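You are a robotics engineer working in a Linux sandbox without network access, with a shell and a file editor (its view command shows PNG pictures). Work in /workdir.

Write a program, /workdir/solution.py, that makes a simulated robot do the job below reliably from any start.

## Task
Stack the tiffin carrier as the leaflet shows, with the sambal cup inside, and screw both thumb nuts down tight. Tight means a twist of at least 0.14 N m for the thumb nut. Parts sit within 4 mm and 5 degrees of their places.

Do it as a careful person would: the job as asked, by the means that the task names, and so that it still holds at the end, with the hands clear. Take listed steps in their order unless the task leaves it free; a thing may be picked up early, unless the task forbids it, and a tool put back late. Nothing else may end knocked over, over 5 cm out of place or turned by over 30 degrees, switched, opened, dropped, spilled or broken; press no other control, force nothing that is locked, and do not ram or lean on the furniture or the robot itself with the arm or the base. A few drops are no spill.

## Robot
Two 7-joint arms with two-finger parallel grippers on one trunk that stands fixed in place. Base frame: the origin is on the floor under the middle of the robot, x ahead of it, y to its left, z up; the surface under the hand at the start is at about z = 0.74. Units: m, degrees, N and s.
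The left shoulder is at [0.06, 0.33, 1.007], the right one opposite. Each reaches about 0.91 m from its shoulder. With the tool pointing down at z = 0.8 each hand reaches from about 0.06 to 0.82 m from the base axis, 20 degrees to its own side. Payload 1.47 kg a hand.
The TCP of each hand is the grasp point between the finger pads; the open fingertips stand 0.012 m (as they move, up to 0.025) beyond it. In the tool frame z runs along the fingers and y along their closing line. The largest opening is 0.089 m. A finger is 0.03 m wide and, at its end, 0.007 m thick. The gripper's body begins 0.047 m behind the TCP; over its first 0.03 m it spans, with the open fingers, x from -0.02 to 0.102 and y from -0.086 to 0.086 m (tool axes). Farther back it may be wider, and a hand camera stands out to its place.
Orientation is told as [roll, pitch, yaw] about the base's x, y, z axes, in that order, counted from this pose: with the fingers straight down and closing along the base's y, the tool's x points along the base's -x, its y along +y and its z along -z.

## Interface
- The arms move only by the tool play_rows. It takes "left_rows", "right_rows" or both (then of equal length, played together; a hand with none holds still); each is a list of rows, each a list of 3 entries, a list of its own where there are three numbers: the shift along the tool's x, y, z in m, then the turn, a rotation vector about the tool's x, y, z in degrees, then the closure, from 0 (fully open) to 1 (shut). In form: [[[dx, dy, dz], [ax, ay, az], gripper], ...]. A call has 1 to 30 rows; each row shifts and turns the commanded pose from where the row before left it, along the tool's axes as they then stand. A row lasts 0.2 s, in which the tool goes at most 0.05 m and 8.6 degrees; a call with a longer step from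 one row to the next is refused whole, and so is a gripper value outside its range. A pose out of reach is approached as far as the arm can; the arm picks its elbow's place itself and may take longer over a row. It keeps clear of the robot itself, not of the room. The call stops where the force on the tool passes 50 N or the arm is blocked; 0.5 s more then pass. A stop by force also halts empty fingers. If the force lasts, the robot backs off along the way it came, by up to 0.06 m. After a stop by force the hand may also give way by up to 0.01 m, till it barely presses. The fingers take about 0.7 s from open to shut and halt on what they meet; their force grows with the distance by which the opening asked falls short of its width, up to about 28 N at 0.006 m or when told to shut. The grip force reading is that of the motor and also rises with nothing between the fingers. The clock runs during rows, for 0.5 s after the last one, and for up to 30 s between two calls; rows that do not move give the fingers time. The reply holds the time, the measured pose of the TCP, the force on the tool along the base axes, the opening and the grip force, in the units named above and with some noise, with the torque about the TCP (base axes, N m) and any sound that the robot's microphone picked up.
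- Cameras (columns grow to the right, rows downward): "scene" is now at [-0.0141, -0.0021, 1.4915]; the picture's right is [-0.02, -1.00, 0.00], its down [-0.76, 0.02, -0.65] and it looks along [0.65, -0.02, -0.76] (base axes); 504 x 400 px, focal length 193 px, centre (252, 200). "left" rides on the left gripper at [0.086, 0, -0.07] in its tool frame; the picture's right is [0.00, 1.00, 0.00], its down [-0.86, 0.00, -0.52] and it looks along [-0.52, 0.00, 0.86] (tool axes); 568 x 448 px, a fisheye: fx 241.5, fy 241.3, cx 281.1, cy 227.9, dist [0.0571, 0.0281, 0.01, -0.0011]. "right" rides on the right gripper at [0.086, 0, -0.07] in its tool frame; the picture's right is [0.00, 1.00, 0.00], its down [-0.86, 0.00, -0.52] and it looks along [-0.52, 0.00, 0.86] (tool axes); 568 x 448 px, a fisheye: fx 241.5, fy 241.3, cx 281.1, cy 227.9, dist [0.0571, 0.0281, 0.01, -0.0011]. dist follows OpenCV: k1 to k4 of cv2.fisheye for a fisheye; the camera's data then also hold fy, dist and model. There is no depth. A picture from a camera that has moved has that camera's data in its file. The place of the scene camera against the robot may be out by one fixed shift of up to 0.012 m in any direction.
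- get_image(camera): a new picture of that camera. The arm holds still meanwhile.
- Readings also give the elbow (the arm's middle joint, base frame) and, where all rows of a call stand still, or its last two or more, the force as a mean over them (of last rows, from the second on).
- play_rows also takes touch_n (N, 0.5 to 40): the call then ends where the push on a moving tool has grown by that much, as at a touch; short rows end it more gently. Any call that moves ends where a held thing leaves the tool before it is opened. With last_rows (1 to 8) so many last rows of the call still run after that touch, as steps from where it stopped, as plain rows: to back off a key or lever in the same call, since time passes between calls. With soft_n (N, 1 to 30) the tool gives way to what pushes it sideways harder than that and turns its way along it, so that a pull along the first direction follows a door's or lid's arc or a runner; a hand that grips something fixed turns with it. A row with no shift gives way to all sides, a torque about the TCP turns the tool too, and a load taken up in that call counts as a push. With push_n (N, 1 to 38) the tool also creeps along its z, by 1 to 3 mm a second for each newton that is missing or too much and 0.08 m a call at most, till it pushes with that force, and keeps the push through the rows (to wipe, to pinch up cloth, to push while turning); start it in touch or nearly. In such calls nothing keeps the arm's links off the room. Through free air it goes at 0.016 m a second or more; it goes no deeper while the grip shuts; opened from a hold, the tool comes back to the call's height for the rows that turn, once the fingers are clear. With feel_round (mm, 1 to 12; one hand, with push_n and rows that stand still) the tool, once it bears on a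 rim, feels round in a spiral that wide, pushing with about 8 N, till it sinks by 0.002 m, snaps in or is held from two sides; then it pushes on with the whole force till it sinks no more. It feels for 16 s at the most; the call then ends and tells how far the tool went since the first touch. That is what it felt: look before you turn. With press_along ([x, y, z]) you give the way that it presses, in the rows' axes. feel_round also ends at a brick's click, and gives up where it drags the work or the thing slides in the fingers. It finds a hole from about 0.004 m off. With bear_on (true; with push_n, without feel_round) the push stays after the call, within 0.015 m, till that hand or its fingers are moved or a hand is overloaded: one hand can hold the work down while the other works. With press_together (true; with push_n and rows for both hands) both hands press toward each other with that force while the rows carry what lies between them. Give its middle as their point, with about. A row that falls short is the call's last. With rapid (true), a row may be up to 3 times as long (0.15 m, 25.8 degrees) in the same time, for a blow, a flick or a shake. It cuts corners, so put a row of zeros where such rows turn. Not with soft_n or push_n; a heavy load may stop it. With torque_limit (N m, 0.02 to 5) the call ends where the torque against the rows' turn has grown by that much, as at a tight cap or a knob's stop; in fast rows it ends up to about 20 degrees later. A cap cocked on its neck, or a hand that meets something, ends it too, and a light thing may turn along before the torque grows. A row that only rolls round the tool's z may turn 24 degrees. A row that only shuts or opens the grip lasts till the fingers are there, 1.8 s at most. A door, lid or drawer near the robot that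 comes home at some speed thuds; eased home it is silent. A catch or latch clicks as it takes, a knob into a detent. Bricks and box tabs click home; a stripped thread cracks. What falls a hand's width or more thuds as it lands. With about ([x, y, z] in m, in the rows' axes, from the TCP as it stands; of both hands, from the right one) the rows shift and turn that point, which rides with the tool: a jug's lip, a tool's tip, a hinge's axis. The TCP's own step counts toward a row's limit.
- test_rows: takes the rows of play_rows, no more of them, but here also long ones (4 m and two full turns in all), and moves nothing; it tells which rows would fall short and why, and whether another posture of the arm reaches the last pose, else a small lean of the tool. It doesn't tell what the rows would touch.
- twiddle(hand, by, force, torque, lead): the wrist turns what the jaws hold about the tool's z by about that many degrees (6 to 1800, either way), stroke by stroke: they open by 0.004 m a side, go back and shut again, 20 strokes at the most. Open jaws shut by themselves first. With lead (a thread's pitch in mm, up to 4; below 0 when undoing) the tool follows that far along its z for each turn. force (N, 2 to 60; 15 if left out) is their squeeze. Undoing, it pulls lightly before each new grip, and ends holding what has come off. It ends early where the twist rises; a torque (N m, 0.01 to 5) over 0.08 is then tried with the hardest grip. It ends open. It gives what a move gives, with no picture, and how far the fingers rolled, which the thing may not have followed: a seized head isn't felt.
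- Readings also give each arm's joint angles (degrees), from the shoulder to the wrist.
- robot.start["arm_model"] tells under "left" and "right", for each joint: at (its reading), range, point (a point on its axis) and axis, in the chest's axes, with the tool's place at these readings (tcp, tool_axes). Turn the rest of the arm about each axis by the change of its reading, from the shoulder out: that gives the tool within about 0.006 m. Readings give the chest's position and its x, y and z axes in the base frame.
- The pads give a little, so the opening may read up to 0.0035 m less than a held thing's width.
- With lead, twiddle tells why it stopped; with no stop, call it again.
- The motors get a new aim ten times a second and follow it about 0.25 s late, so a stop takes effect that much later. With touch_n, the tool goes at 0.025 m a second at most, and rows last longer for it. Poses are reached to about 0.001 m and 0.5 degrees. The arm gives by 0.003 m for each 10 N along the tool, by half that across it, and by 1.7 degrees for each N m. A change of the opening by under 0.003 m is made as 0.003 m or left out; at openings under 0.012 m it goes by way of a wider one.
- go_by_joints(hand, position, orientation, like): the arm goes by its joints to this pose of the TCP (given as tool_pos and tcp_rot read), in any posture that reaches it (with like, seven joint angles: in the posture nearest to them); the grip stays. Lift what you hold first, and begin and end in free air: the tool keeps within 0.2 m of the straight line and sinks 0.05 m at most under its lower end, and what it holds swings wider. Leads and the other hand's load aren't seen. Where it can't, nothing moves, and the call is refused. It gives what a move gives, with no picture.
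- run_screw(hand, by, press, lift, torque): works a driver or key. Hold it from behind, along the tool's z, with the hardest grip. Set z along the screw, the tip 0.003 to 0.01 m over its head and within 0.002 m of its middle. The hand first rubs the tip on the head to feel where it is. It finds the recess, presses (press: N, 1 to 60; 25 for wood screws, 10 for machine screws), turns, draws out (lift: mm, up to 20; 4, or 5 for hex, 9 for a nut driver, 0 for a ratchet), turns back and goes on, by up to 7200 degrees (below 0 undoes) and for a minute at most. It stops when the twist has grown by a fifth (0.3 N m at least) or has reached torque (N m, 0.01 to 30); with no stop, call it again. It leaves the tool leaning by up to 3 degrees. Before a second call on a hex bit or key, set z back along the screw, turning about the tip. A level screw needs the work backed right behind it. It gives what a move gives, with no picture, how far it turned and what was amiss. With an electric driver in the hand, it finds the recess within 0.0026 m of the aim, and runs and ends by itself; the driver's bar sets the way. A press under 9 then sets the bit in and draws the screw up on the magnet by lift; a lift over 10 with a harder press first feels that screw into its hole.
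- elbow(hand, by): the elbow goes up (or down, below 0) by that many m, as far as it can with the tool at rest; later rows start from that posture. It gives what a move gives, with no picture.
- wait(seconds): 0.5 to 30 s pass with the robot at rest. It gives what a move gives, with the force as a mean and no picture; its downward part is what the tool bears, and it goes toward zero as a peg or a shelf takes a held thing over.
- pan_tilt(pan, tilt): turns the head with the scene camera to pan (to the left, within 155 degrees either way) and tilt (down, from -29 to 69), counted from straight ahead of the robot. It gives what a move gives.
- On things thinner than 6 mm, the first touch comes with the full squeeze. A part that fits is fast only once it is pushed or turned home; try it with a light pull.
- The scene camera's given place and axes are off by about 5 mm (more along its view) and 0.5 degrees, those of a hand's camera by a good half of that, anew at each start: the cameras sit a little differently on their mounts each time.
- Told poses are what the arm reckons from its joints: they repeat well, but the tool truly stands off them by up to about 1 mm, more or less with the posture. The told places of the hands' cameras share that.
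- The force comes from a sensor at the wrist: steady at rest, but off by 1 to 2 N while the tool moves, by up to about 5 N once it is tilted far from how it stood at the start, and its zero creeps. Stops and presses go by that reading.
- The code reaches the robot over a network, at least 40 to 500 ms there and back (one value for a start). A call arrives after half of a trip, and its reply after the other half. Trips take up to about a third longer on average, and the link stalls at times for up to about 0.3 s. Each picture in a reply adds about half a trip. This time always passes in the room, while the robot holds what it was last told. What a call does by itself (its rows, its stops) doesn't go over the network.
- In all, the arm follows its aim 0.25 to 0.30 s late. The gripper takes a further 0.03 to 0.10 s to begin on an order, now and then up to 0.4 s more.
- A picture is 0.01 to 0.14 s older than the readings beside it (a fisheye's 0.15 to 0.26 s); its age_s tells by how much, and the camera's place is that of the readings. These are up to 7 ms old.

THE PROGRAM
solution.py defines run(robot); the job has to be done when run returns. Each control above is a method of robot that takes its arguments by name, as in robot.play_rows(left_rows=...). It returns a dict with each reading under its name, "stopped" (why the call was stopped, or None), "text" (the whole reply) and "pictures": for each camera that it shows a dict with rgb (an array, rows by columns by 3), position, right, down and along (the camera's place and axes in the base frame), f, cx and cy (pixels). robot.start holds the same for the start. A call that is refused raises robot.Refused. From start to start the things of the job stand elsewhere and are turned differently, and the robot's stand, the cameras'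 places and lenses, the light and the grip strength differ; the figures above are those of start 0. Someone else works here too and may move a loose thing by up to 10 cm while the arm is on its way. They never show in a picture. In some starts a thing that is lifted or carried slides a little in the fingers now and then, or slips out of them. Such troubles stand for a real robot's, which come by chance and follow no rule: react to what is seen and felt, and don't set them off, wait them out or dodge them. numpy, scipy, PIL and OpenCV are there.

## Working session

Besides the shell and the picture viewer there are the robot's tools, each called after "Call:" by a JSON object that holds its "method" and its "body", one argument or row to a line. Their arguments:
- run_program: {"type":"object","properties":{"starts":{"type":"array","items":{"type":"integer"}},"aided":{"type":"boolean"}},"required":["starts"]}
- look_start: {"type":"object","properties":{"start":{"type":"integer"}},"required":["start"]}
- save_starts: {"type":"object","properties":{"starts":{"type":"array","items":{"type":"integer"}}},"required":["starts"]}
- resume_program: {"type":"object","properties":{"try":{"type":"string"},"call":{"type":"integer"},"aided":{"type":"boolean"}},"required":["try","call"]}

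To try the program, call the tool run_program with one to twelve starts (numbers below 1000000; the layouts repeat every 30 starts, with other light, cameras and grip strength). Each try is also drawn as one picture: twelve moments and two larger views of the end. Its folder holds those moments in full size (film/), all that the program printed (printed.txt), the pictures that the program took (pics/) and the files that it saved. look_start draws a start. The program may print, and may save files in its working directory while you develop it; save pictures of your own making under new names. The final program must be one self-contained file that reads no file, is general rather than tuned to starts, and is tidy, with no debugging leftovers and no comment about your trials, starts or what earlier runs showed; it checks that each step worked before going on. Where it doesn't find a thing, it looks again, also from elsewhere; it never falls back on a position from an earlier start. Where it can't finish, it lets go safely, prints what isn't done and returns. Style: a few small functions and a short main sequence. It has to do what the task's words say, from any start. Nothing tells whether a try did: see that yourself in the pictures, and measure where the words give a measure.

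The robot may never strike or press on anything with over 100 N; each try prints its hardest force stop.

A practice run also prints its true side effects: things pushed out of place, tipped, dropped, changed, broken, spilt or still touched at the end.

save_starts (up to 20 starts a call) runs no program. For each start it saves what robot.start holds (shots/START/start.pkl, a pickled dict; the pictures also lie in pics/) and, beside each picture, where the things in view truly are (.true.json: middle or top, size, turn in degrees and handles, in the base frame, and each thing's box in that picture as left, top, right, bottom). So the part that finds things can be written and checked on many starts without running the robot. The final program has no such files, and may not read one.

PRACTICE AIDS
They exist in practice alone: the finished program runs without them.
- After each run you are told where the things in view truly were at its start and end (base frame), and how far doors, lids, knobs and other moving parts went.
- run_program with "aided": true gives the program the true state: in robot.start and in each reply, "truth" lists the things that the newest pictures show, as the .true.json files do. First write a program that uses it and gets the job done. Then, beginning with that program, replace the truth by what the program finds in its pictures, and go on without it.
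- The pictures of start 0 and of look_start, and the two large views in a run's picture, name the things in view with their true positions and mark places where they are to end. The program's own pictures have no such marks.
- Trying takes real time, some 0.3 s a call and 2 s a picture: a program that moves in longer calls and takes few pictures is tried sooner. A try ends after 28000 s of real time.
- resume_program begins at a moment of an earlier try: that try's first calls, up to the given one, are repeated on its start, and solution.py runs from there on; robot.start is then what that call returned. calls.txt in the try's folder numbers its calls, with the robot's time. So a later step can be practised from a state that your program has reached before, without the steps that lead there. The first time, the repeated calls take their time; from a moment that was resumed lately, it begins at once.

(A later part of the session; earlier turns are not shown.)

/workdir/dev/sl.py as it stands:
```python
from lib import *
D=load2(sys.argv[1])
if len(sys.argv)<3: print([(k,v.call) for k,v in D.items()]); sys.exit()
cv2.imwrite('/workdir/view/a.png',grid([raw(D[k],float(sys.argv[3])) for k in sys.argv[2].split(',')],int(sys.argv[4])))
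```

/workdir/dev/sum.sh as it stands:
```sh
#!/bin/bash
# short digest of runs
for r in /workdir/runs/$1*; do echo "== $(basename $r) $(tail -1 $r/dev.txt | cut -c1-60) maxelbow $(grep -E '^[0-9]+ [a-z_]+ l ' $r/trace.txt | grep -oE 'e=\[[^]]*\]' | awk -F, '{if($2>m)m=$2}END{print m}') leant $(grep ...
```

Call:
{"method": "run_program", "body": {
  "starts": [43,200,202,209,210,211,214,215,217,219,224,225],
  "aided": true
}}

```text
start 43: the program ran to its end; ended at 615 s after 217 calls; force stops 0; side effects: none; picture: runs/027_start43/film.png
truly, at the start (base frame, m): carrier frame middle [0.668, -0.008, 0.847], turned -86.0 degrees; green tiffin tin middle [0.71, -0.363, 0.773], turned -3.0 degrees; yellow tiffin tin middle [0.708, 0.34, 0.773], turned 3.0 degrees; red tiffin tin middle [0.715, 0.19, 0.773], turned 3.0 degrees; sambal cup middle [0.592, 0.26, 0.761], turned -177.0 degrees; tiffin lid middle [0.743, -0.222, 0.76], turned 177.0 degrees; carrying handle middle [0.59, -0.268, 0.769], turned -93.0 degrees; thumb nut middle [0.578, 0.344, 0.752], turned -177.0 degrees; thumb nut middle [0.586, 0.174, 0.752], turned -177.0 degrees; beige tray middle [0.677, 0.264, 0.747], turned -87.0 degrees; hall door lever middle [0.189, 0.622, 1.021], turned to -0.0 degrees (shut 0.0, open 40.0)
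truly, at the end (base frame, m): carrier frame middle [0.597, 0.012, 0.847], turned -115.0 degrees; green tiffin tin middle [0.596, 0.013, 0.774], turned 65.0 degrees; yellow tiffin tin middle [0.598, 0.011, 0.826], turned 65.0 degrees; red tiffin tin middle [0.598, 0.012, 0.878], turned -115.0 degrees; sambal cup middle [0.592, 0.26, 0.761], turned -177.0 degrees; tiffin lid middle [0.743, -0.222, 0.76], turned 177.0 degrees; carrying handle middle [0.59, -0.268, 0.769], turned -93.0 degrees; thumb nut middle [0.578, 0.344, 0.752], turned -177.0 degrees; thumb nut middle [0.586, 0.174, 0.752], turned -177.0 degrees; beige tray middle [0.677, 0.264, 0.747], turned -87.0 degrees; cream tray middle [0.684, -0.293, 0.747], turned -93.0 degrees; hall door lever middle [0.189, 0.622, 1.021], turned to -0.0 degrees (shut 0.0, open 40.0)
truly, parts that move: hall door lever turns from 0 (shut) to 40 (open) degrees: -0 at the start, -0 to -0 on the way, -0 at the end
Trouble: the red tin does not sit in its place
Trouble: cannot find the red tin
Not done: put on the red tin, put on the sambal cup, put on the lid, put on the handle, put on the first thumb nut, put on the second thumb nut, tighten the first thumb nut, tighten the second thumb nut

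start 200: the program ran to its end; ended at 1139 s after 457 calls; force stops 0; side effects: none; picture: runs/027_start200/film.png
truly, at the start (base frame, m): carrier frame middle [0.608, 0.084, 0.847], turned 148.0 degrees; green tiffin tin middle [0.662, -0.271, 0.773], turned 1.0 degrees; yellow tiffin tin middle [0.675, 0.448, 0.773], turned 0.0 degrees; red tiffin tin middle [0.674, 0.298, 0.773], turned 0.0 degrees; sambal cup middle [0.555, 0.373, 0.761], turned 180.0 degrees; tiffin lid middle [0.684, -0.128, 0.76], turned -179.0 degrees; carrying handle middle [0.535, -0.186, 0.769], turned -89.0 degrees; thumb nut middle [0.545, 0.458, 0.752], turned 180.0 degrees; thumb nut middle [0.544, 0.288, 0.752], turned 180.0 degrees; beige tray middle [0.64, 0.373, 0.747], turned -90.0 degrees; cream tray middle [0.63, -0.204, 0.747], turned -89.0 degrees
truly, at the end (base frame, m): carrier frame middle [0.555, 0.075, 0.847], turned 147.0 degrees; green tiffin tin middle [0.556, 0.076, 0.774], turned -32.0 degrees; yellow tiffin tin middle [0.555, 0.075, 0.826], turned -33.0 degrees; red tiffin tin middle [0.556, 0.075, 0.878], turned -33.0 degrees; tiffin lid middle [0.555, 0.076, 0.917], turned -153.0 degrees; carrying handle middle [0.556, 0.075, 0.958], turned 147.0 degrees; thumb nut middle [0.489, 0.118, 0.946], turned 148.0 degrees; thumb nut middle [0.62, 0.033, 0.946], turned 147.0 degrees; cream tray middle [0.63, -0.204, 0.747], turned -89.0 degrees; beige tray middle [0.64, 0.373, 0.747], turned -90.0 degrees
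Trouble: the sambal cup is not where it was seen
Trouble: the sambal cup does not sit in its place
The carrier is stacked and both thumb nuts are tight.

start 202: the program ran to its end; ended at 1126 s after 469 calls; force stops 0; side effects: none; picture: runs/027_start202/film.png
truly, at the start (base frame, m): carrier frame middle [0.646, 0.014, 0.847], turned -22.0 degrees; green tiffin tin middle [0.667, -0.32, 0.773], turned 0.0 degrees; yellow tiffin tin middle [0.661, 0.391, 0.773], turned 5.0 degrees; red tiffin tin middle [0.674, 0.242, 0.773], turned 5.0 degrees; sambal cup middle [0.548, 0.306, 0.761], turned -175.0 degrees; tiffin lid middle [0.692, -0.177, 0.76], turned 180.0 degrees; carrying handle middle [0.542, -0.232, 0.769], turned -90.0 degrees; thumb nut middle [0.531, 0.39, 0.752], turned -175.0 degrees; thumb nut middle [0.546, 0.22, 0.752], turned -175.0 degrees; beige tray middle [0.633, 0.314, 0.747], turned -85.0 degrees
truly, at the end (base frame, m): carrier frame middle [0.554, 0.056, 0.847], turned -28.0 degrees; green tiffin tin middle [0.555, 0.056, 0.878], turned -28.0 degrees; yellow tiffin tin middle [0.554, 0.055, 0.774], turned -28.0 degrees; red tiffin tin middle [0.554, 0.055, 0.826], turned -28.0 degrees; tiffin lid middle [0.555, 0.056, 0.917], turned -117.0 degrees; carrying handle middle [0.554, 0.055, 0.958], turned 153.0 degrees; thumb nut middle [0.485, 0.092, 0.946], turned 163.0 degrees; thumb nut middle [0.623, 0.02, 0.946], turned 153.0 degrees; beige tray middle [0.633, 0.314, 0.747], turned -85.0 degrees; cream tray middle [0.637, -0.252, 0.747], turned -90.0 degrees
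Trouble: the fingers do not go round the green tin
Trouble: the green tin does not sit in its place
The carrier is stacked and both thumb nuts are tight.

start 209: the program ran to its end; ended at 1474 s after 538 calls; force stops 0; side effects: none; picture: runs/027_start209/film.png
truly, at the start (base frame, m): carrier frame middle [0.654, 0.008, 0.847], turned 160.0 degrees; green tiffin tin middle [0.66, -0.368, 0.773], turned 0.0 degrees; yellow tiffin tin middle [0.651, 0.348, 0.773], turned -1.0 degrees; red tiffin tin middle [0.649, 0.198, 0.773], turned -1.0 degrees; sambal cup middle [0.53, 0.275, 0.761], turned 179.0 degrees; tiffin lid middle [0.685, -0.225, 0.76], turned 180.0 degrees; carrying handle middle [0.535, -0.28, 0.769], turned -90.0 degrees; thumb nut middle [0.521, 0.36, 0.752], turned 179.0 degrees; thumb nut middle [0.516, 0.169, 0.752], turned 120.0 degrees; cream tray middle [0.63, -0.3, 0.747], turned -90.0 degrees; beige tray middle [0.615, 0.274, 0.747], turned -91.0 degrees
truly, at the end (base frame, m): carrier frame middle [0.523, 0.016, 0.847], turned 158.0 degrees; green tiffin tin middle [0.524, 0.015, 0.774], turned -21.0 degrees; yellow tiffin tin middle [0.523, 0.015, 0.826], turned -22.0 degrees; red tiffin tin middle [0.522, 0.015, 0.878], turned -21.0 degrees; tiffin lid middle [0.523, 0.017, 0.917], turned -172.0 degrees; carrying handle middle [0.523, 0.016, 0.958], turned 158.0 degrees; thumb nut middle [0.595, -0.013, 0.946], turned 159.0 degrees; thumb nut middle [0.45, 0.044, 0.946], turned 129.0 degrees; cream tray middle [0.63, -0.3, 0.747], turned -90.0 degrees; beige tray middle [0.615, 0.274, 0.747], turned -91.0 degrees
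Trouble: the carrier is not where it was seen
Trouble: the first thumb nut does not go into its place
Trouble: the second thumb nut is not where it was seen
Trouble: the second thumb nut does not sit in its place
The carrier is stacked and both thumb nuts are tight.

start 210: the program ran to its end; ended at 1135 s after 467 calls; force stops 0; side effects: none; picture: runs/027_start210/film.png
truly, at the start (base frame, m): carrier frame middle [0.552, -0.075, 0.847], turned -154.0 degrees; green tiffin tin middle [0.639, -0.425, 0.773], turned 5.0 degrees; yellow tiffin tin middle [0.594, 0.286, 0.773], turned 2.0 degrees; red tiffin tin middle [0.601, 0.136, 0.773], turned 2.0 degrees; sambal cup middle [0.478, 0.205, 0.761], turned -178.0 degrees; tiffin lid middle [0.666, -0.279, 0.76], turned -176.0 degrees; carrying handle middle [0.507, -0.348, 0.769], turned -85.0 degrees; thumb nut middle [0.464, 0.29, 0.752], turned -178.0 degrees; thumb nut middle [0.471, 0.12, 0.752], turned -178.0 degrees; beige tray middle [0.563, 0.209, 0.747], turned -88.0 degrees; tiffin leaflet middle [0.854, 0.261, 0.873], turned -87.0 degrees
truly, at the end (base frame, m): carrier frame middle [0.555, -0.072, 0.847], turned -133.0 degrees; green tiffin tin middle [0.555, -0.072, 0.774], turned 47.0 degrees; yellow tiffin tin middle [0.554, -0.073, 0.826], turned 47.0 degrees; red tiffin tin middle [0.555, -0.073, 0.878], turned 47.0 degrees; tiffin lid middle [0.555, -0.072, 0.917], turned -170.0 degrees; carrying handle middle [0.555, -0.072, 0.958], turned 46.0 degrees; thumb nut middle [0.608, -0.015, 0.946], turned -154.0 degrees; thumb nut middle [0.501, -0.129, 0.946], turned 79.0 degrees; beige tray middle [0.563, 0.209, 0.747], turned -88.0 degrees; cream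 tray middle [0.604, -0.36, 0.747], turned -85.0 degrees; tiffin leaflet middle [0.854, 0.261, 0.873], turned -87.0 degrees
Trouble: stopped in row 5 (right hand): the held thing left the tool; the commanded pose is now the measured one
Trouble: the handle does not sit in its place
The carrier is stacked and both thumb nuts are tight.

start 211: the program ran to its end; ended at 1213 s after 497 calls; force stops 0; side effects: none; picture: runs/027_start211/film.png
truly, at the start (base frame, m): carrier frame middle [0.586, -0.065, 0.847], turned 20.0 degrees; green tiffin tin middle [0.634, -0.421, 0.773], turned 4.0 degrees; yellow tiffin tin middle [0.605, 0.286, 0.773], turned 0.0 degrees; red tiffin tin middle [0.605, 0.136, 0.773], turned 0.0 degrees; sambal cup middle [0.485, 0.212, 0.761], turned 180.0 degrees; tiffin lid middle [0.648, -0.277, 0.76], turned -176.0 degrees; carrying handle middle [0.503, -0.343, 0.769], turned -86.0 degrees; thumb nut middle [0.476, 0.297, 0.752], turned 180.0 degrees; thumb nut middle [0.475, 0.127, 0.752], turned 180.0 degrees; beige tray middle [0.57, 0.211, 0.747], turned -90.0 degrees; cream tray middle [0.599, -0.356, 0.747], turned -86.0 degrees
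truly, at the end (base frame, m): carrier frame middle [0.573, -0.052, 0.847], turned 50.0 degrees; green tiffin tin middle [0.574, -0.051, 0.774], turned 50.0 degrees; yellow tiffin tin middle [0.575, -0.052, 0.826], turned 50.0 degrees; red tiffin tin middle [0.575, -0.052, 0.878], turned 50.0 degrees; tiffin lid middle [0.575, -0.052, 0.917], turned -161.0 degrees; carrying handle middle [0.574, -0.051, 0.958], turned 49.0 degrees; thumb nut middle [0.624, 0.008, 0.946], turned -148.0 degrees; thumb nut middle [0.523, -0.111, 0.946], turned 80.0 degrees; beige tray middle [0.57, 0.211, 0.747], turned -90.0 degrees; cream tray middle [0.599, -0.356, 0.747], turned -86.0 degrees
truly, parts that move: hall door lever turns from 0 (shut) to 40 (open) degrees: -0 at the start, -0 to -0 on the way, -0 at the end
Trouble: the green tin is not where it was seen
Trouble: the green tin does not sit in its place
Trouble: stopped in row 5 (right hand): the held thing left the tool; the commanded pose is now the measured one
Trouble: the lid does not sit in its place
The carrier is stacked and both thumb nuts are tight.

start 214: the program ran to its end; ended at 971 s after 424 calls; force stops 0; side effects: none; picture: runs/027_start214/film.png
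truly, at the start (base frame, m): carrier frame middle [0.696, -0.088, 0.847], turned 167.0 degrees; green tiffin tin middle [0.652, -0.42, 0.773], turned -5.0 degrees; yellow tiffin tin middle [0.659, 0.29, 0.773], turned -2.0 degrees; red tiffin tin middle [0.653, 0.14, 0.773], turned -2.0 degrees; sambal cup middle [0.536, 0.22, 0.761], turned 178.0 degrees; tiffin lid middle [0.688, -0.28, 0.76], turned 175.0 degrees; carrying handle middle [0.535, -0.323, 0.769], turned -95.0 degrees; thumb nut middle [0.53, 0.305, 0.752], turned 178.0 degrees; thumb nut middle [0.523, 0.135, 0.752], turned 178.0 degrees; beige tray middle [0.621, 0.216, 0.747], turned -92.0 degrees; cream tray middle [0.628, -0.35, 0.747], turned -95.0 degrees
truly, at the end (base frame, m): carrier frame middle [0.575, -0.033, 0.847], turned -134.0 degrees; green tiffin tin middle [0.576, -0.033, 0.774], turned 47.0 degrees; yellow tiffin tin middle [0.576, -0.032, 0.826], turned 47.0 degrees; red tiffin tin middle [0.575, -0.032, 0.878], turned 46.0 degrees; tiffin lid middle [0.576, -0.032, 0.917], turned -164.0 degrees; carrying handle middle [0.576, -0.032, 0.958], turned -134.0 degrees; thumb nut middle [0.521, -0.089, 0.946], turned -175.0 degrees; thumb nut middle [0.629, 0.024, 0.946], turned 140.0 degrees; cream tray middle [0.628, -0.35, 0.747], turned -95.0 degrees; beige tray middle [0.621, 0.216, 0.747], turned -92.0 degrees
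The carrier is stacked and both thumb nuts are tight.

start 215: the program ran to its end; ended at 1104 s after 460 calls; force stops 0; side effects: none; picture: runs/027_start215/film.png
truly, at the start (base frame, m): carrier frame middle [0.66, -0.015, 0.847], turned -77.0 degrees; green tiffin tin middle [0.695, -0.367, 0.773], turned 7.0 degrees; yellow tiffin tin middle [0.657, 0.349, 0.773], turned 1.0 degrees; red tiffin tin middle [0.659, 0.199, 0.773], turned 1.0 degrees; sambal cup middle [0.538, 0.273, 0.761], turned -179.0 degrees; tiffin lid middle [0.701, -0.222, 0.76], turned -173.0 degrees; carrying handle middle [0.559, -0.295, 0.769], turned -83.0 degrees; thumb nut middle [0.527, 0.358, 0.752], turned -179.0 degrees; thumb nut middle [0.537, 0.14, 0.752], turned -18.0 degrees; beige tray middle [0.623, 0.274, 0.747], turned -89.0 degrees; cream tray middle [0.656, -0.303, 0.747], turned -83.0 degrees
truly, at the end (base frame, m): carrier frame middle [0.597, 0.014, 0.847], turned -125.0 degrees; green tiffin tin middle [0.597, 0.016, 0.774], turned 55.0 degrees; yellow tiffin tin middle [0.598, 0.014, 0.826], turned 54.0 degrees; red tiffin tin middle [0.598, 0.014, 0.878], turned 54.0 degrees; tiffin lid middle [0.597, 0.015, 0.917], turned -156.0 degrees; carrying handle middle [0.598, 0.015, 0.958], turned 54.0 degrees; thumb nut middle [0.642, 0.078, 0.946], turned -154.0 degrees; thumb nut middle [0.552, -0.049, 0.946], turned 156.0 degrees; beige tray middle [0.623, 0.274, 0.747], turned -89.0 degrees; cream tray middle [0.656, -0.303, 0.747], turned -83.0 degrees
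Trouble: the fingers do not close on the sambal cup
Trouble: the sambal cup does not sit in its place
The carrier is stacked and both thumb nuts are tight.

start 217: the program ran to its end; ended at 966 s after 429 calls; force stops 0; side effects: none; picture: runs/027_start217/film.png
truly, at the start (base frame, m): carrier frame middle [0.634, -0.009, 0.847], turned 59.0 degrees; green tiffin tin middle [0.655, -0.37, 0.773], turned -3.0 degrees; yellow tiffin tin middle [0.665, 0.345, 0.773], turned 0.0 degrees; red tiffin tin middle [0.665, 0.195, 0.773], turned 0.0 degrees; sambal cup middle [0.545, 0.27, 0.761], turned 180.0 degrees; tiffin lid middle [0.687, -0.229, 0.76], turned 177.0 degrees; carrying handle middle [0.534, -0.276, 0.769], turned -93.0 degrees; thumb nut middle [0.515, 0.44, 0.748], turned -91.0 degrees; thumb nut middle [0.535, 0.185, 0.752], turned 180.0 degrees; beige tray middle [0.63, 0.27, 0.747], turned -90.0 degrees; cream tray middle [0.628, -0.301, 0.747], turned -93.0 degrees
truly, at the end (base frame, m): carrier frame middle [0.604, 0.0, 0.847], turned 58.0 degrees; green tiffin tin middle [0.605, -0.001, 0.774], turned 58.0 degrees; yellow tiffin tin middle [0.605, 0.0, 0.826], turned 57.0 degrees; red tiffin tin middle [0.605, -0.001, 0.878], turned 58.0 degrees; tiffin lid middle [0.605, -0.001, 0.917], turned -152.0 degrees; carrying handle middle [0.605, 0.0, 0.958], turned -122.0 degrees; thumb nut middle [0.563, -0.066, 0.946], turned 88.0 degrees; thumb nut middle [0.646, 0.066, 0.946], turned -151.0 degrees; cream tray middle [0.628, -0.301, 0.747], turned -93.0 degrees; beige tray middle [0.63, 0.27, 0.747], turned -90.0 degrees
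truly, parts that move: hall door lever turns from 0 (shut) to 40 (open) degrees: -0 at the start, -0 to -0 on the way, -0 at the end
The carrier is stacked and both thumb nuts are tight.

start 219: the program ran to its end; ended at 1001 s after 436 calls; force stops 0; side effects: none; picture: runs/027_start219/film.png
truly, at the start (base frame, m): carrier frame middle [0.695, -0.019, 0.847], turned 84.0 degrees; green tiffin tin middle [0.71, -0.368, 0.773], turned 0.0 degrees; yellow tiffin tin middle [0.713, 0.347, 0.773], turned -4.0 degrees; red tiffin tin middle [0.704, 0.197, 0.773], turned -4.0 degrees; sambal cup middle [0.589, 0.279, 0.761], turned 176.0 degrees; tiffin lid middle [0.735, -0.225, 0.76], turned 180.0 degrees; carrying handle middle [0.585, -0.28, 0.769], turned -90.0 degrees; thumb nut middle [0.584, 0.365, 0.752], turned 176.0 degrees; thumb nut middle [0.559, 0.183, 0.752], turned -29.0 degrees; beige tray middle [0.674, 0.274, 0.747], turned -94.0 degrees
truly, at the end (base frame, m): carrier frame middle [0.602, 0.009, 0.847], turned 63.0 degrees; green tiffin tin middle [0.601, 0.01, 0.774], turned 63.0 degrees; yellow tiffin tin middle [0.603, 0.009, 0.826], turned 63.0 degrees; red tiffin tin middle [0.603, 0.009, 0.878], turned 63.0 degrees; tiffin lid middle [0.602, 0.01, 0.917], turned -147.0 degrees; carrying handle middle [0.603, 0.009, 0.958], turned -118.0 degrees; thumb nut middle [0.566, -0.06, 0.946], turned 92.0 degrees; thumb nut middle [0.638, 0.078, 0.946], turned 8.0 degrees; beige tray middle [0.674, 0.274, 0.747], turned -94.0 degrees; cream tray middle [0.68, -0.3, 0.747], turned -90.0 degrees
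truly, parts that move: hall door lever turns from 0 (shut) to 40 (open) degrees: -0 at the start, -0 to -0 on the way, -0 at the end
The carrier is stacked and both thumb nuts are tight.

start 224: the program ran to its end; ended at 1213 s after 487 calls; force stops 0; side effects: none; picture: runs/027_start224/film.png
truly, at the start (base frame, m): carrier frame middle [0.7, -0.104, 0.847], turned -177.0 degrees; green tiffin tin middle [0.737, -0.423, 0.773], turned 2.0 degrees; yellow tiffin tin middle [0.715, 0.295, 0.773], turned 0.0 degrees; red tiffin tin middle [0.715, 0.145, 0.773], turned 0.0 degrees; sambal cup middle [0.595, 0.22, 0.761], turned 180.0 degrees; tiffin lid middle [0.757, -0.28, 0.76], turned -178.0 degrees; carrying handle middle [0.609, -0.339, 0.769], turned -88.0 degrees; thumb nut middle [0.585, 0.305, 0.752], turned 180.0 degrees; thumb nut middle [0.585, 0.135, 0.752], turned 180.0 degrees; beige tray middle [0.68, 0.22, 0.747], turned -90.0 degrees
truly, at the end (base frame, m): carrier frame middle [0.591, -0.026, 0.847], turned -131.0 degrees; green tiffin tin middle [0.592, -0.027, 0.774], turned 49.0 degrees; yellow tiffin tin middle [0.592, -0.026, 0.826], turned 49.0 degrees; red tiffin tin middle [0.591, -0.027, 0.878], turned 49.0 degrees; tiffin lid middle [0.592, -0.027, 0.917], turned -161.0 degrees; carrying handle middle [0.592, -0.026, 0.958], turned 49.0 degrees; thumb nut middle [0.642, 0.033, 0.946], turned -172.0 degrees; thumb nut middle [0.54, -0.085, 0.946], turned -9.0 degrees; beige tray middle [0.68, 0.22, 0.747], turned -90.0 degrees; cream tray middle [0.705, -0.356, 0.747], turned -88.0 degrees; hall door lever middle [0.189, 0.572, 1.021], turned to -0.0 degrees (shut 0.0, open 40.0)
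truly, parts that move: hall door turns from 0 (shut) to 100 (open) degrees: 0 at the start, 0 to 0 on the way, 0 at the end; hall door lever turns from 0 (shut) to 40 (open) degrees: -0 at the start, -0 to -0 on the way, -0 at the end
Trouble: the red tin is not where it was seen
Trouble: the red tin does not sit in its place
Trouble: the sambal cup is not where it was seen
Trouble: the sambal cup does not sit in its place
The carrier is stacked and both thumb nuts are tight.

start 225: the program ran to its end; ended at 981 s after 426 calls; force stops 0; side effects: none; picture: runs/027_start225/film.png
truly, at the start (base frame, m): carrier frame middle [0.67, -0.072, 0.847], turned -174.0 degrees; green tiffin tin middle [0.677, -0.415, 0.773], turned -1.0 degrees; yellow tiffin tin middle [0.66, 0.286, 0.773], turned 2.0 degrees; red tiffin tin middle [0.667, 0.136, 0.773], turned 2.0 degrees; sambal cup middle [0.544, 0.206, 0.761], turned -178.0 degrees; tiffin lid middle [0.704, -0.272, 0.76], turned 179.0 degrees; carrying handle middle [0.553, -0.325, 0.769], turned -91.0 degrees; thumb nut middle [0.572, 0.39, 0.748], turned -60.0 degrees; thumb nut middle [0.537, 0.121, 0.752], turned -178.0 degrees; beige tray middle [0.629, 0.21, 0.747], turned -88.0 degrees; cream tray middle [0.648, -0.346, 0.747], turned -91.0 degrees; hall door lever middle [0.139, 0.572, 1.021], turned to -0.0 degrees (shut 0.0, open 40.0)
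truly, at the end (base frame, m): carrier frame middle [0.582, -0.04, 0.847], turned -124.0 degrees; green tiffin tin middle [0.584, -0.04, 0.774], turned 56.0 degrees; yellow tiffin tin middle [0.583, -0.041, 0.826], turned 56.0 degrees; red tiffin tin middle [0.583, -0.041, 0.878], turned 56.0 degrees; tiffin lid middle [0.583, -0.04, 0.917], turned -153.0 degrees; carrying handle middle [0.583, -0.041, 0.958], turned -124.0 degrees; thumb nut middle [0.539, -0.105, 0.946], turned 117.0 degrees; thumb nut middle [0.625, 0.025, 0.946], turned -123.0 degrees; beige tray middle [0.629, 0.21, 0.747], turned -88.0 degrees; cream tray middle [0.648, -0.346, 0.747], turned -91.0 degrees
truly, parts that move: hall door lever turns from 0 (shut) to 40 (open) degrees: -0 at the start, -0 to -0 on the way, -0 at the end
The carrier is stacked and both thumb nuts are tight.
```

```bash
cd /workdir && dev/sum.sh 027; echo; head -48 runs/027_start202/dev.txt | cut -c1-170
```

```text
== 027_start200 #457 !! The carrier is stacked and both thumb nuts are tight maxelbow  0.3591 leant 0 touch2 0
#180 !! Trouble: the sambal cup is not where it was seen [0.28]
#187 !! Trouble: the sambal cup does not sit in its place [0.22]
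== 027_start202 #469 !! The carrier is stacked and both thumb nuts are tight maxelbow  0.3371 leant 0 touch2 0
#63 !! Trouble: the fingers do not go round the green tin []
#74 !! Trouble: the green tin does not sit in its place [-0.04]
== 027_start209 #538 !! The carrier is stacked and both thumb nuts are tight maxelbow  0.342 leant 0 touch2 3
#325 !! Trouble: the carrier is not where it was seen [0.05, 0.07]
#416 !! Trouble: the first thumb nut does not go into its place []
#465 !! Trouble: the second thumb nut is not where it was seen [0.0]
#472 !! Trouble: the second thumb nut does not sit in its place [-0.08]
== 027_start210 #467 !! The carrier is stacked and both thumb nuts are tight maxelbow  0.3371 leant 0 touch2 0
#259 !! Trouble: stopped in row 5 (right hand): the held thing left the tool; the commanded pose is now the measured one []
#269 !! Trouble: the handle does not sit in its place [-0.06]
== 027_start211 #497 !! The carrier is stacked and both thumb nuts are tight maxelbow  0.33 leant 0 touch2 0
#60 !! Trouble: the green tin is not where it was seen [0.37]
#68 !! Trouble: the green tin does not sit in its place [-0.08]
#257 !! Trouble: stopped in row 5 (right hand): the held thing left the tool; the commanded pose is now the measured one []
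#267 !! Trouble: the lid does not sit in its place [0.35]
== 027_start214 #424 !! The carrier is stacked and both thumb nuts are tight maxelbow  0.329 leant 0 touch2 0
== 027_start215 #460 !! The carrier is stacked and both thumb nuts are tight maxelbow  0.3369 leant 0 touch2 0
#181 !! Trouble: the fingers do not close on the sambal cup []
#192 !! Trouble: the sambal cup does not sit in its place [0.16]
== 027_start217 #429 !! The carrier is stacked and both thumb nuts are tight maxelbow  0.355 leant 0 touch2 0
== 027_start219 #436 !! The carrier is stacked and both thumb nuts are tight maxelbow  0.343 leant 0 touch2 0
== 027_start224 #487 !! The carrier is stacked and both thumb nuts are tight maxelbow  0.3559 leant 0 touch2 0
#139 !! Trouble: the red tin is not where it was seen [0.19]
#147 !! Trouble: the red tin does not sit in its place [-0.09]
#204 !! Trouble: the sambal cup is not where it was seen [0.16]
#211 !! Trouble: the sambal cup does not sit in its place [0.23]
== 027_start225 #426 !! The carrier is stacked and both thumb nuts are tight maxelbow  0.3452 leant 0 touch2 0
== 027_start43 #217 !! Not done: put on the red tin, put on the sambal cup, maxelbow  0.352 leant 0 touch2 0
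#183 !! Trouble: the red tin does not sit in its place [0.63]
#216 !! Trouble: cannot find the red tin [0.15, 0.16, 0.27, 0.25]

#8  hue 98 (668.9 -318.5 741.4 y-0.0 t0.0)
#8  hue 43 (662.3 394.8 745.6 y5.8 t0.0)
#8  hue 21 (675.6 245.7 745.1 y5.2 t0.0)
#8  found frame (648.2 19.2 741.5 y158.7 t0.0) err(2.2 5.2 1.5 y0.7)
#8  found tray (639.0 -250.9 738.0 y90.0 t0.0) err(2.0 1.1 -2.0 y-0.0)
#8  found tray (634.6 317.1 742.1 y95.3 t0.0) err(1.6 3.1 2.1 y0.3)
#8  found green tin (668.9 -318.5 741.4 y-0.0 t0.0) err(1.9 1.5 -2.6 y-0.0)
#8  found yellow tin (662.3 394.8 745.6 y5.8 t0.0) err(1.3 3.8 1.6 y0.8)
#8  found red tin (675.6 245.7 745.1 y5.2 t0.0) err(1.6 3.7 1.1 y0.2)
#8  found sambal cup (550.1 309.4 742.5 y-0.0 t0.0) err(2.1 3.4 -1.5 y0.0)
#8  found lid (693.5 -176.0 742.7 y-0.0 t0.0) err(1.5 1.0 -1.3 y0.0)
#8  found handle (544.2 -231.1 741.8 y89.8 t0.0) err(2.2 0.9 -2.2 y-0.2)
#8  found first thumb nut (548.2 224.0 742.7 y-0.0 t0.0) err(2.2 4.0 -1.3 y0.0)
#8  found second thumb nut (532.5 394.1 741.8 y-0.0 t0.0) err(1.5 4.1 -2.2 y0.0)
#11  see frame 2take (645.9 15.3 736.9 y158.4 t0.0) err(-0.1 1.3 -3.1 y0.4) [0.73]
#15  see frame 3take (646.1 15.4 736.9 y162.8 t0.0) err(0.1 1.4 -3.1 y4.8) [0.56]
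#20  took frame right (78.0 -0.0 179.8 y90.0 t0.0) 0.0079
#41 cal left [ 1.32 -0.78  0.95 -0.22  0.23  0.26] (553.7 56.0 740.0 y153.5 t0.0) err(-0.3 0.0 0.0 y-0.5) [0.66, 0.75, 0.53]
#52 cal right [ 0.63  2.03 -2.56 -0.1   0.04  0.07] (553.7 55.6 740.0 y153.7 t0.0) err(-0.3 -0.4 0.0 y-0.3) [0.74, 0.7, 0.56]
#55  see green tin 10take (667.5 -321.0 744.0 y0.1 t0.0) err(0.5 -1.0 0.0 y0.1) [0.78]
#59  see green tin 11take (666.9 -321.0 744.0 y-0.1 t0.0) err(-0.1 -1.0 0.0 y-0.1) [0.84]
#63 !! Trouble: the fingers do not go round the green tin []
#74  inspect 13insp right (553.9 55.5 740.0 y153.6 t0.0) err(-0.1 -0.5 0.0 y-0.4) [0.73, 0.35]
#74 !! Trouble: the green tin does not sit in its place [-0.04]
#81  hue 0 (637.7 -313.1 742.7 y-0.5 t0.0)
#81  hue 22 (673.6 244.0 743.5 y5.2 t0.0)
#81  hue 51 (660.9 392.5 741.8 y5.1 t0.0)
#81  found frame (553.9 55.5 740.0 y153.6 t0.0) err(-0.1 -0.5 0.0 y-0.4)
#81  found tray (636.5 -252.9 740.6 y89.9 t0.0) err(-0.5 -0.9 0.6 y-0.1)
#81  found tray (632.5 314.3 740.3 y95.1 t0.0) err(-0.5 0.3 0.3 y0.1)
#81  found green tin (660.9 392.5 741.8 y5.1 t0.0) err(22.9 705.5 -2.2 y6.1)
#81  found yellow tin (673.6 244.0 743.5 y5.2 t0.0) err(12.6 -147.0 -0.5 y0.2)
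#81  found red tin (637.7 -313.1 742.7 y-0.5 t0.0) err(-36.3 -555.1 -1.3 y-5.5)
#81  found sambal cup (548.2 308.1 741.5 y-0.0 t0.0) err(0.2 2.1 -2.5 y0.0)
#81  found lid (692.0 -177.5 743.5 y-0.0 t0.0) err(0.0 -0.5 -0.5 y0.0)
#81  found handle (541.7 -231.8 742.1 y89.4 t0.0) err(-0.3 0.2 -1.9 y-0.6)
#81  found first thumb nut (530.5 390.9 742.0 y-0.0 t0.0) err(-0.5 0.9 -2.0 y0.0)
#81  found second thumb nut (545.0 220.8 742.0 y-0.0 t0.0) err(-1.0 0.8 -2.0 y0.0)
#88  inspect 17insp left (553.8 55.8 740.0 y153.4 t0.0) err(-0.2 -0.2 0.0 y-0.6) [0.68, 0.31]
#91  see green tin 18take (661.9 392.4 744.0 y5.0 t0.0) err(23.9 705.4 0.0 y6.0) [0.68]
#95  see green tin 19take (661.7 392.0 744.0 y5.4 t0.0) err(23.7 705.0 0.0 y6.4) [0.73]
#101  took green tin left (0.0 60.5 52.7 y180.0 t0.0) 0.0065
#104  inhand 20hand [-0.9  1.8 -1.8  0.3  0.2 -0.3] err(23.0 707.0 28.3 y6.1) [0.68, 0.68]
#109  inhand 21hand [-0.  -0.  -0.1  0.1  0.   0. ] err(-84.9 369.0 184.4 y-25.4) [0.67, 0.67]
#114  lower True [-0.1 -1.1 -1.3 -0.3 -0.1 -0.3] [-0.2  0.  -0.1]
#125  inspect 23insp left (553.7 56.1 740.0 y153.4 t0.0) err(-0.3 0.1 0.0 y0.4) [0.44, 0.59]
#125 seated green tin [-0.7  0.5 -1.5 -0.3  0.2 -0.6] [0.58] t 251.0
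#128  see yellow tin 24take (675.1 242.7 744.0 y5.1 t0.0) err(122.1 187.7 -1.0 y32.1) [0.63]
```

```bash
cd /workdir && awk -F'[# ]' '$2>=300 && $2<=470' runs/027_start209/dev.txt | grep -v found | cut -c1-170; echo; awk -F'[# ]' '$2>=120' runs/027_start43/dev.txt | grep -v found| cut -c1-170
```

```text
#300  took first thumb nut left (-3.0 1.7 29.5 y150.0 t8.0) 0.0281
#303  inhand 54hand [-0.3  0.2 -1.  -0.1 -0.2 -0. ] err(0.3 -1.0 -0.8 y0.0) [0.59]
#308  inhand 55hand [-0.5  0.4 -0.6  0.1 -0.3 -0. ] err(-1.0 -0.6 -1.0 y0.0) [0.52]
#315  lower True [-11.1   1.8  -2.5  -0.6  -0.6  -0.8] [ 4.5 -2.3  5.5]
#325 !! Trouble: the carrier is not where it was seen [0.05, 0.07]
#366  inspect 69insp left (521.1 13.9 740.0 y158.6 t0.0) err(-0.9 -1.1 0.0 y0.6) [0.39, 0.45]
#369  see first thumb nut 70take (521.3 359.0 744.0 y-0.4 t0.0) err(0.3 -1.0 0.0 y0.0) [0.72]
#373  see first thumb nut 71take (521.6 359.0 744.0 y-0.4 t0.0) err(0.6 -1.0 0.0 y0.0) [0.8]
#378  took first thumb nut left (0.0 -0.0 29.7 y180.0 t0.0) 0.0281
#381  inhand 72hand [ 0.2 -0.9 -0.4  0.1 -0.2  0. ] err(1.0 -0.9 -0.2 y0.0) [0.71]
#386  inhand 73hand [-3.7  0.  -3.2 -0.1 -0.2 -0. ] err(-2.5 1.3 -3.1 y0.0) [0.55]
#395  lower False [-1.1 -1.8 23.2 -0.  -0.2 -0.2] [-0.3 -0.3  0.2]
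#397  inhand 74hand [ 1.1 -0.1  1.   0.  -0.4  0. ] err(-1.7 1.2 -2.6 y0.0) [0.55]
#406  lower False [-0.5 -1.5 22.   0.1  0.2  0. ] [ 0.4 -0.8 -0.1]
#408  inhand 75hand [ 0.3 -0.   0.3  0.  -0.6 -0. ] err(-1.8 0.5 -2.5 y0.0) [0.58]
#416  lower False [-0.9  0.7 22.7 -0.   0.2 -0.3] [ 0.  -0.6  0.1]
#416 !! Trouble: the first thumb nut does not go into its place []
#431  inspect 77insp left (520.8 14.2 740.0 y158.5 t0.0) err(-1.2 -0.8 0.0 y0.5) [0.4, 0.45]
#431 seated first thumb nut [-1.1 -0.8 -1.2  0.1 -0.1  0. ] [0.5] t 969.8
#455  inspect 79insp left (520.0 14.6 740.0 y157.9 t0.0) err(-1.0 -1.4 0.0 y0.9) [0.41, 0.44]
#455 seated first thumb nut [-0.5 -0.8 -1.5 -0.3 -1.7 -0. ] [0.52] t 1161.0
#462  inspect 81insp left (520.4 15.0 740.0 y157.5 t0.0) err(-0.6 -1.0 0.0 y0.5) [0.57, 0.48]
#465 !! Trouble: the second thumb nut is not where it was seen [0.0]

#124  took yellow tin left (0.0 60.5 52.7 y180.0 t0.0) 0.0064
#127  inhand 24hand [ 2.1  2.1 -3.5  0.5  0.5 -0. ] err(0.3 2.1 -3.1 y1.2) [0.65, 0.65]
#132  inhand 25hand [ 0.2 -0.5 -2.4 -0.2  0.2 -2. ] err(-0.6 1.2 -2.4 y0.0) [0.83, 0.84]
#137  lower True [ 0.2  0.1 -3.5 -0.1  0.  -0.1] [-0.5  0.5 -1.8]
#148  inspect 27insp left (597.6 11.0 740.0 y66.1 t0.0) err(0.6 -0.0 0.0 y0.1) [0.31, 0.43]
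#148 seated yellow tin [ 0.2 -0.  -3.6  0.6 -0.4 -0.4] [0.58] t 350.5
#151  see red tin 28take (716.3 189.0 744.0 y2.2 t0.0) err(1.3 -1.0 0.0 y-0.8) [0.74]
#155  see red tin 29take (716.7 190.0 744.0 y1.3 t0.0) err(1.7 -0.0 0.0 y-1.7) [0.76]
#161  took red tin left (-0.0 -60.5 52.7 y180.0 t0.0) 0.0064
#164  inhand 30hand [ 0.6 -0.7 -5.  -0.9  0.9 -0.5] err(-0.3 -0.2 -3.7 y-0.1) [0.77, 0.77]
#169  inhand 31hand [-0.1 -0.9 -2.3 -0.5 -0.3 -2.2] err(-0.5 -0.5 -1.5 y-0.4) [0.73, 0.69]
#172  lower True [ 0.6 -0.3 -0.4 -0.1  0.1 -0.1] [-0.2  0.2 -1.8]
#183  inspect 33insp left (597.9 11.3 740.0 y65.6 t0.0) err(0.9 -0.7 0.0 y0.6) [0.23, 0.4]
#183 !! Trouble: the red tin does not sit in its place [0.63]
#216 !! Trouble: cannot find the red tin [0.15, 0.16, 0.27, 0.25]
#217 !! Not done: put on the red tin, put on the sambal cup, put on the lid, put on the handle, put on the first thumb nut, put on the second thumb nut, tighten the first
```

```bash
cd /workdir && grep -E "^(30[5-9]|31[0-9]|32[0-8]) " -A1 runs/027_start209/trace.txt | grep -v "joints allow" | grep -v '^--' | sed -E 's/J=.*\] e=\[[^]]*\]//' | cut -c1-300; awk -F'[# ]' '$2>=280 && $2<=366' runs/027_start209/dev.txt | cut -c1-150; cd dev; python3 sl.py 027_start209 55hand,56insp,57insp,69insp 1.2 2
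```

```text
305 play_rows l n=4 {} t=565.8 p=[0.4533, 0.0446, 1.0253] r=[0.2, 7.9, 160.8] F=[0.2, -0.1, -0.3] T=[0.01, 0.03, 0.01] o=0.0281 g=28.0  
306 play_rows l n=1 {} t=566.9 p=[0.4531, 0.0449, 0.9987] r=[-0.2, 7.4, 160.7] F=[0.5, -0.3, -0.6] T=[0.06, 0.07, 0.02] o=0.0281 g=28.0  
307 wait l n=0 {'seconds': 0.5} t=568.2 p=[0.4531, 0.0453, 0.9987] r=[-0.1, 7.3, 160.7] F=[0.6, -0.5, -0.4] T=[0.08, 0.08, 0.02] o=0.0281 g=27.8  
308 get_image {'camera': 'left'}
309 play_rows l n=1 {} t=570.2 p=[0.4547, 0.0459, 0.989] r=[0.3, 7.4, 161.3] F=[0.5, 0.0, -0.3] T=[0.0, 0.07, 0.01] o=0.0281 g=27.3  
310 wait l n=0 {'seconds': 0.5} t=571.5 p=[0.4546, 0.0458, 0.9892] r=[0.3, 7.5, 161.3] F=[0.7, -0.3, -0.4] T=[0.05, 0.09, 0.02] o=0.0281 g=27.6  
311 play_rows l n=1 {} t=572.6 p=[0.4533, 0.0448, 0.9904] r=[0.3, 7.5, 160.7] F=[0.8, -0.1, -0.3] T=[0.03, 0.11, 0.01] o=0.0281 g=27.9  
312 play_rows l n=5 {'touch_n': 4} t=574.3 p=[0.4539, 0.0447, 0.9809] r=[0.3, 7.4, 160.8] F=[1.3, 0.4, 0.0] T=[0.01, 0.15, 0.0] o=0.0281 g=28.1  stopped in row 4 (left hand): the force on the tool changed by as much as was asked; the commanded pose now lies on the row's line, as far along as the too
313 play_rows l n=3 {'touch_n': 4} t=575.6 p=[0.4539, 0.0445, 0.9811] r=[0.3, 7.5, 160.8] F=[0.5, -0.2, -0.2] T=[0.07, 0.07, 0.01] o=0.0281 g=28.4  stopped in row 2 (left hand): the force on the tool changed by as much as was asked; the commanded pose now lies on the row's line, as far along as the 
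314 play_rows l n=3 {'touch_n': 4} t=576.9 p=[0.4539, 0.0448, 0.9809] r=[0.3, 7.4, 160.8] F=[0.4, 0.2, 0.0] T=[0.08, 0.08, 0.02] o=0.0281 g=27.3  stopped in row 2 (left hand): the force on the tool changed by as much as was asked; the commanded pose now lies on the row's line, as far along as the to
315 play_rows l n=5 {'push_n': 6, 'feel_round': 4, 'press_along': [-0.12879559657756273, -0.005192354338899675, 0.9916575688001628]} t=589.3 p=[0.4423, 0.0451, 0.9722] r=[0.5, 8.2, 160.1] F=[4.5, -2.3, 5.5] T=[0.11, -0.09, -0.01] o=0.0281 g=27.5  
316 play_rows l n=1 {} t=591.4 p=[0.443, 0.0446, 0.9725] r=[0.4, 8.2, 160.2] F=[0.4, 0.0, -0.1] T=[0.01, 0.06, 0.01] o=0.0368 g=0.0  
317 play_rows l n=2 {} t=592.7 p=[0.4407, 0.0473, 1.0073] r=[0.8, 7.3, 160.2] F=[0.7, -0.4, -0.3] T=[0.07, 0.11, 0.02] o=0.0368 g=0.1  
318 play_rows l n=1 {} t=594.3 p=[0.4409, 0.0474, 1.0076] r=[0.3, 7.1, 160.2] F=[0.5, -0.1, -0.1] T=[0.01, 0.06, 0.01] o=0.0888 g=0.1  
319 go_by_joints l n=0 {'hand': 'left', 'position': [0.4558132383208603, 0.04398529253620319, 1.025], 'orientation': [0.0, -1.2722218725854067e-14, -170.85188140689132], 'like': [35.85188140689131, 2.049869410296253, 0.0, 97.95013058970375, 0.0, 75.0, 44.99999999999994]} t=595.9 p=[0.4566, 0.0438, 1
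320 play_rows l n=1 {} t=597.0 p=[0.4547, 0.0435, 1.01] r=[-0.1, -0.1, -171.2] F=[0.4, -0.3, -0.1] T=[0.04, 0.06, 0.01] o=0.0888 g=0.0  
321 wait l n=0 {'seconds': 0.5} t=598.3 p=[0.4548, 0.0436, 1.0101] r=[-0.1, -0.1, -171.2] F=[0.4, -0.2, -0.1] T=[0.04, 0.05, 0.01] o=0.0888 g=0.1  
322 get_image {'camera': 'left'}
323 play_rows l n=12 {} t=602.1 p=[0.4563, 0.0443, 1.01] r=[-0.1, 0.0, 99.2] F=[0.6, -0.1, -0.1] T=[0.01, 0.07, 0.02] o=0.0888 g=0.0  
324 wait l n=0 {'seconds': 0.5} t=603.5 p=[0.4563, 0.0443, 1.01] r=[-0.1, 0.0, 99.3] F=[0.6, 0.0, -0.1] T=[0.0, 0.07, 0.02] o=0.0888 g=0.0  
325 get_image {'camera': 'left'}
326 go_by_joints l n=0 {'hand': 'left', 'position': [0.5671391292984953, 0.41005031188087665, 1.0528809631465563], 'orientation': [0.0, 21.999999999999993, -171.03005062128696], 'like': [-8.969949378713016, -11.051236473286806, 0.0, 111.0512364732868, 0.0, 75.0, 0.0]} t=613.8 p=[0.5668, 0.4114, 1.05
327 wait l n=0 {'seconds': 0.5} t=615.1 p=[0.567, 0.41, 1.0527] r=[-0.1, 22.0, -171.2] F=[0.4, -0.2, -0.2] T=[0.04, 0.03, 0.02] o=0.0888 g=0.0  
328 get_image {'camera': 'left'}
329 go_by_joints r n=0 {'hand': 'right', 'position': [0.5667104445704435, -0.3766949657938486, 1.0528809631465563], 'orientation': [0.0, 21.99999999999998, 174.73488373311736], 'like': [-5.265116266882624, -11.930789119575778, 0.0, 111.93078911957578, 0.0, 75.0, 2.842170943040401e-14]} t=632.4 p=[0.
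#287  inspect 51insp left (529.5 18.4 740.0 y160.8 t0.0) err(-0.5 -0.6 0.0 y-0.2) [0.39, 0.35]
#290  see first thumb nut 52take (515.7 167.7 744.0 y-0.5 t0.0) err(-0.3 -1.3 0.0 y0.0) [0.78]
#294  see first thumb nut 53take (516.0 167.8 744.0 y-0.5 t0.0) err(0.0 -1.2 0.0 y0.0) [0.78]
#300  took first thumb nut left (-3.0 1.7 29.5 y150.0 t8.0) 0.0281
#303  inhand 54hand [-0.3  0.2 -1.  -0.1 -0.2 -0. ] err(0.3 -1.0 -0.8 y0.0) [0.59]
#308  inhand 55hand [-0.5  0.4 -0.6  0.1 -0.3 -0. ] err(-1.0 -0.6 -1.0 y0.0) [0.52]
#315  lower True [-11.1   1.8  -2.5  -0.6  -0.6  -0.8] [ 4.5 -2.3  5.5]
#325 !! Trouble: the carrier is not where it was seen [0.05, 0.07]
#358  found frame (523.5 13.8 741.2 y157.8 t0.0) err(1.5 -1.2 1.2 y-0.2)
#358  found tray (629.4 -300.3 740.1 y90.0 t0.0) err(-0.6 -0.3 0.1 y0.0)
#358  found tray (614.7 272.0 740.3 y89.5 t0.0) err(-0.3 -2.0 0.3 y0.5)
#358  found first thumb nut (520.9 358.6 742.0 y-0.0 t0.0) err(-0.1 -1.4 -2.0 y0.0)
#358  found second thumb nut (529.0 128.5 742.0 y-0.0 t0.0) err(79.0 84.5 -202.0 y0.0)
#366  inspect 69insp left (521.1 13.9 740.0 y158.6 t0.0) err(-0.9 -1.1 0.0 y0.6) [0.39, 0.45]
```

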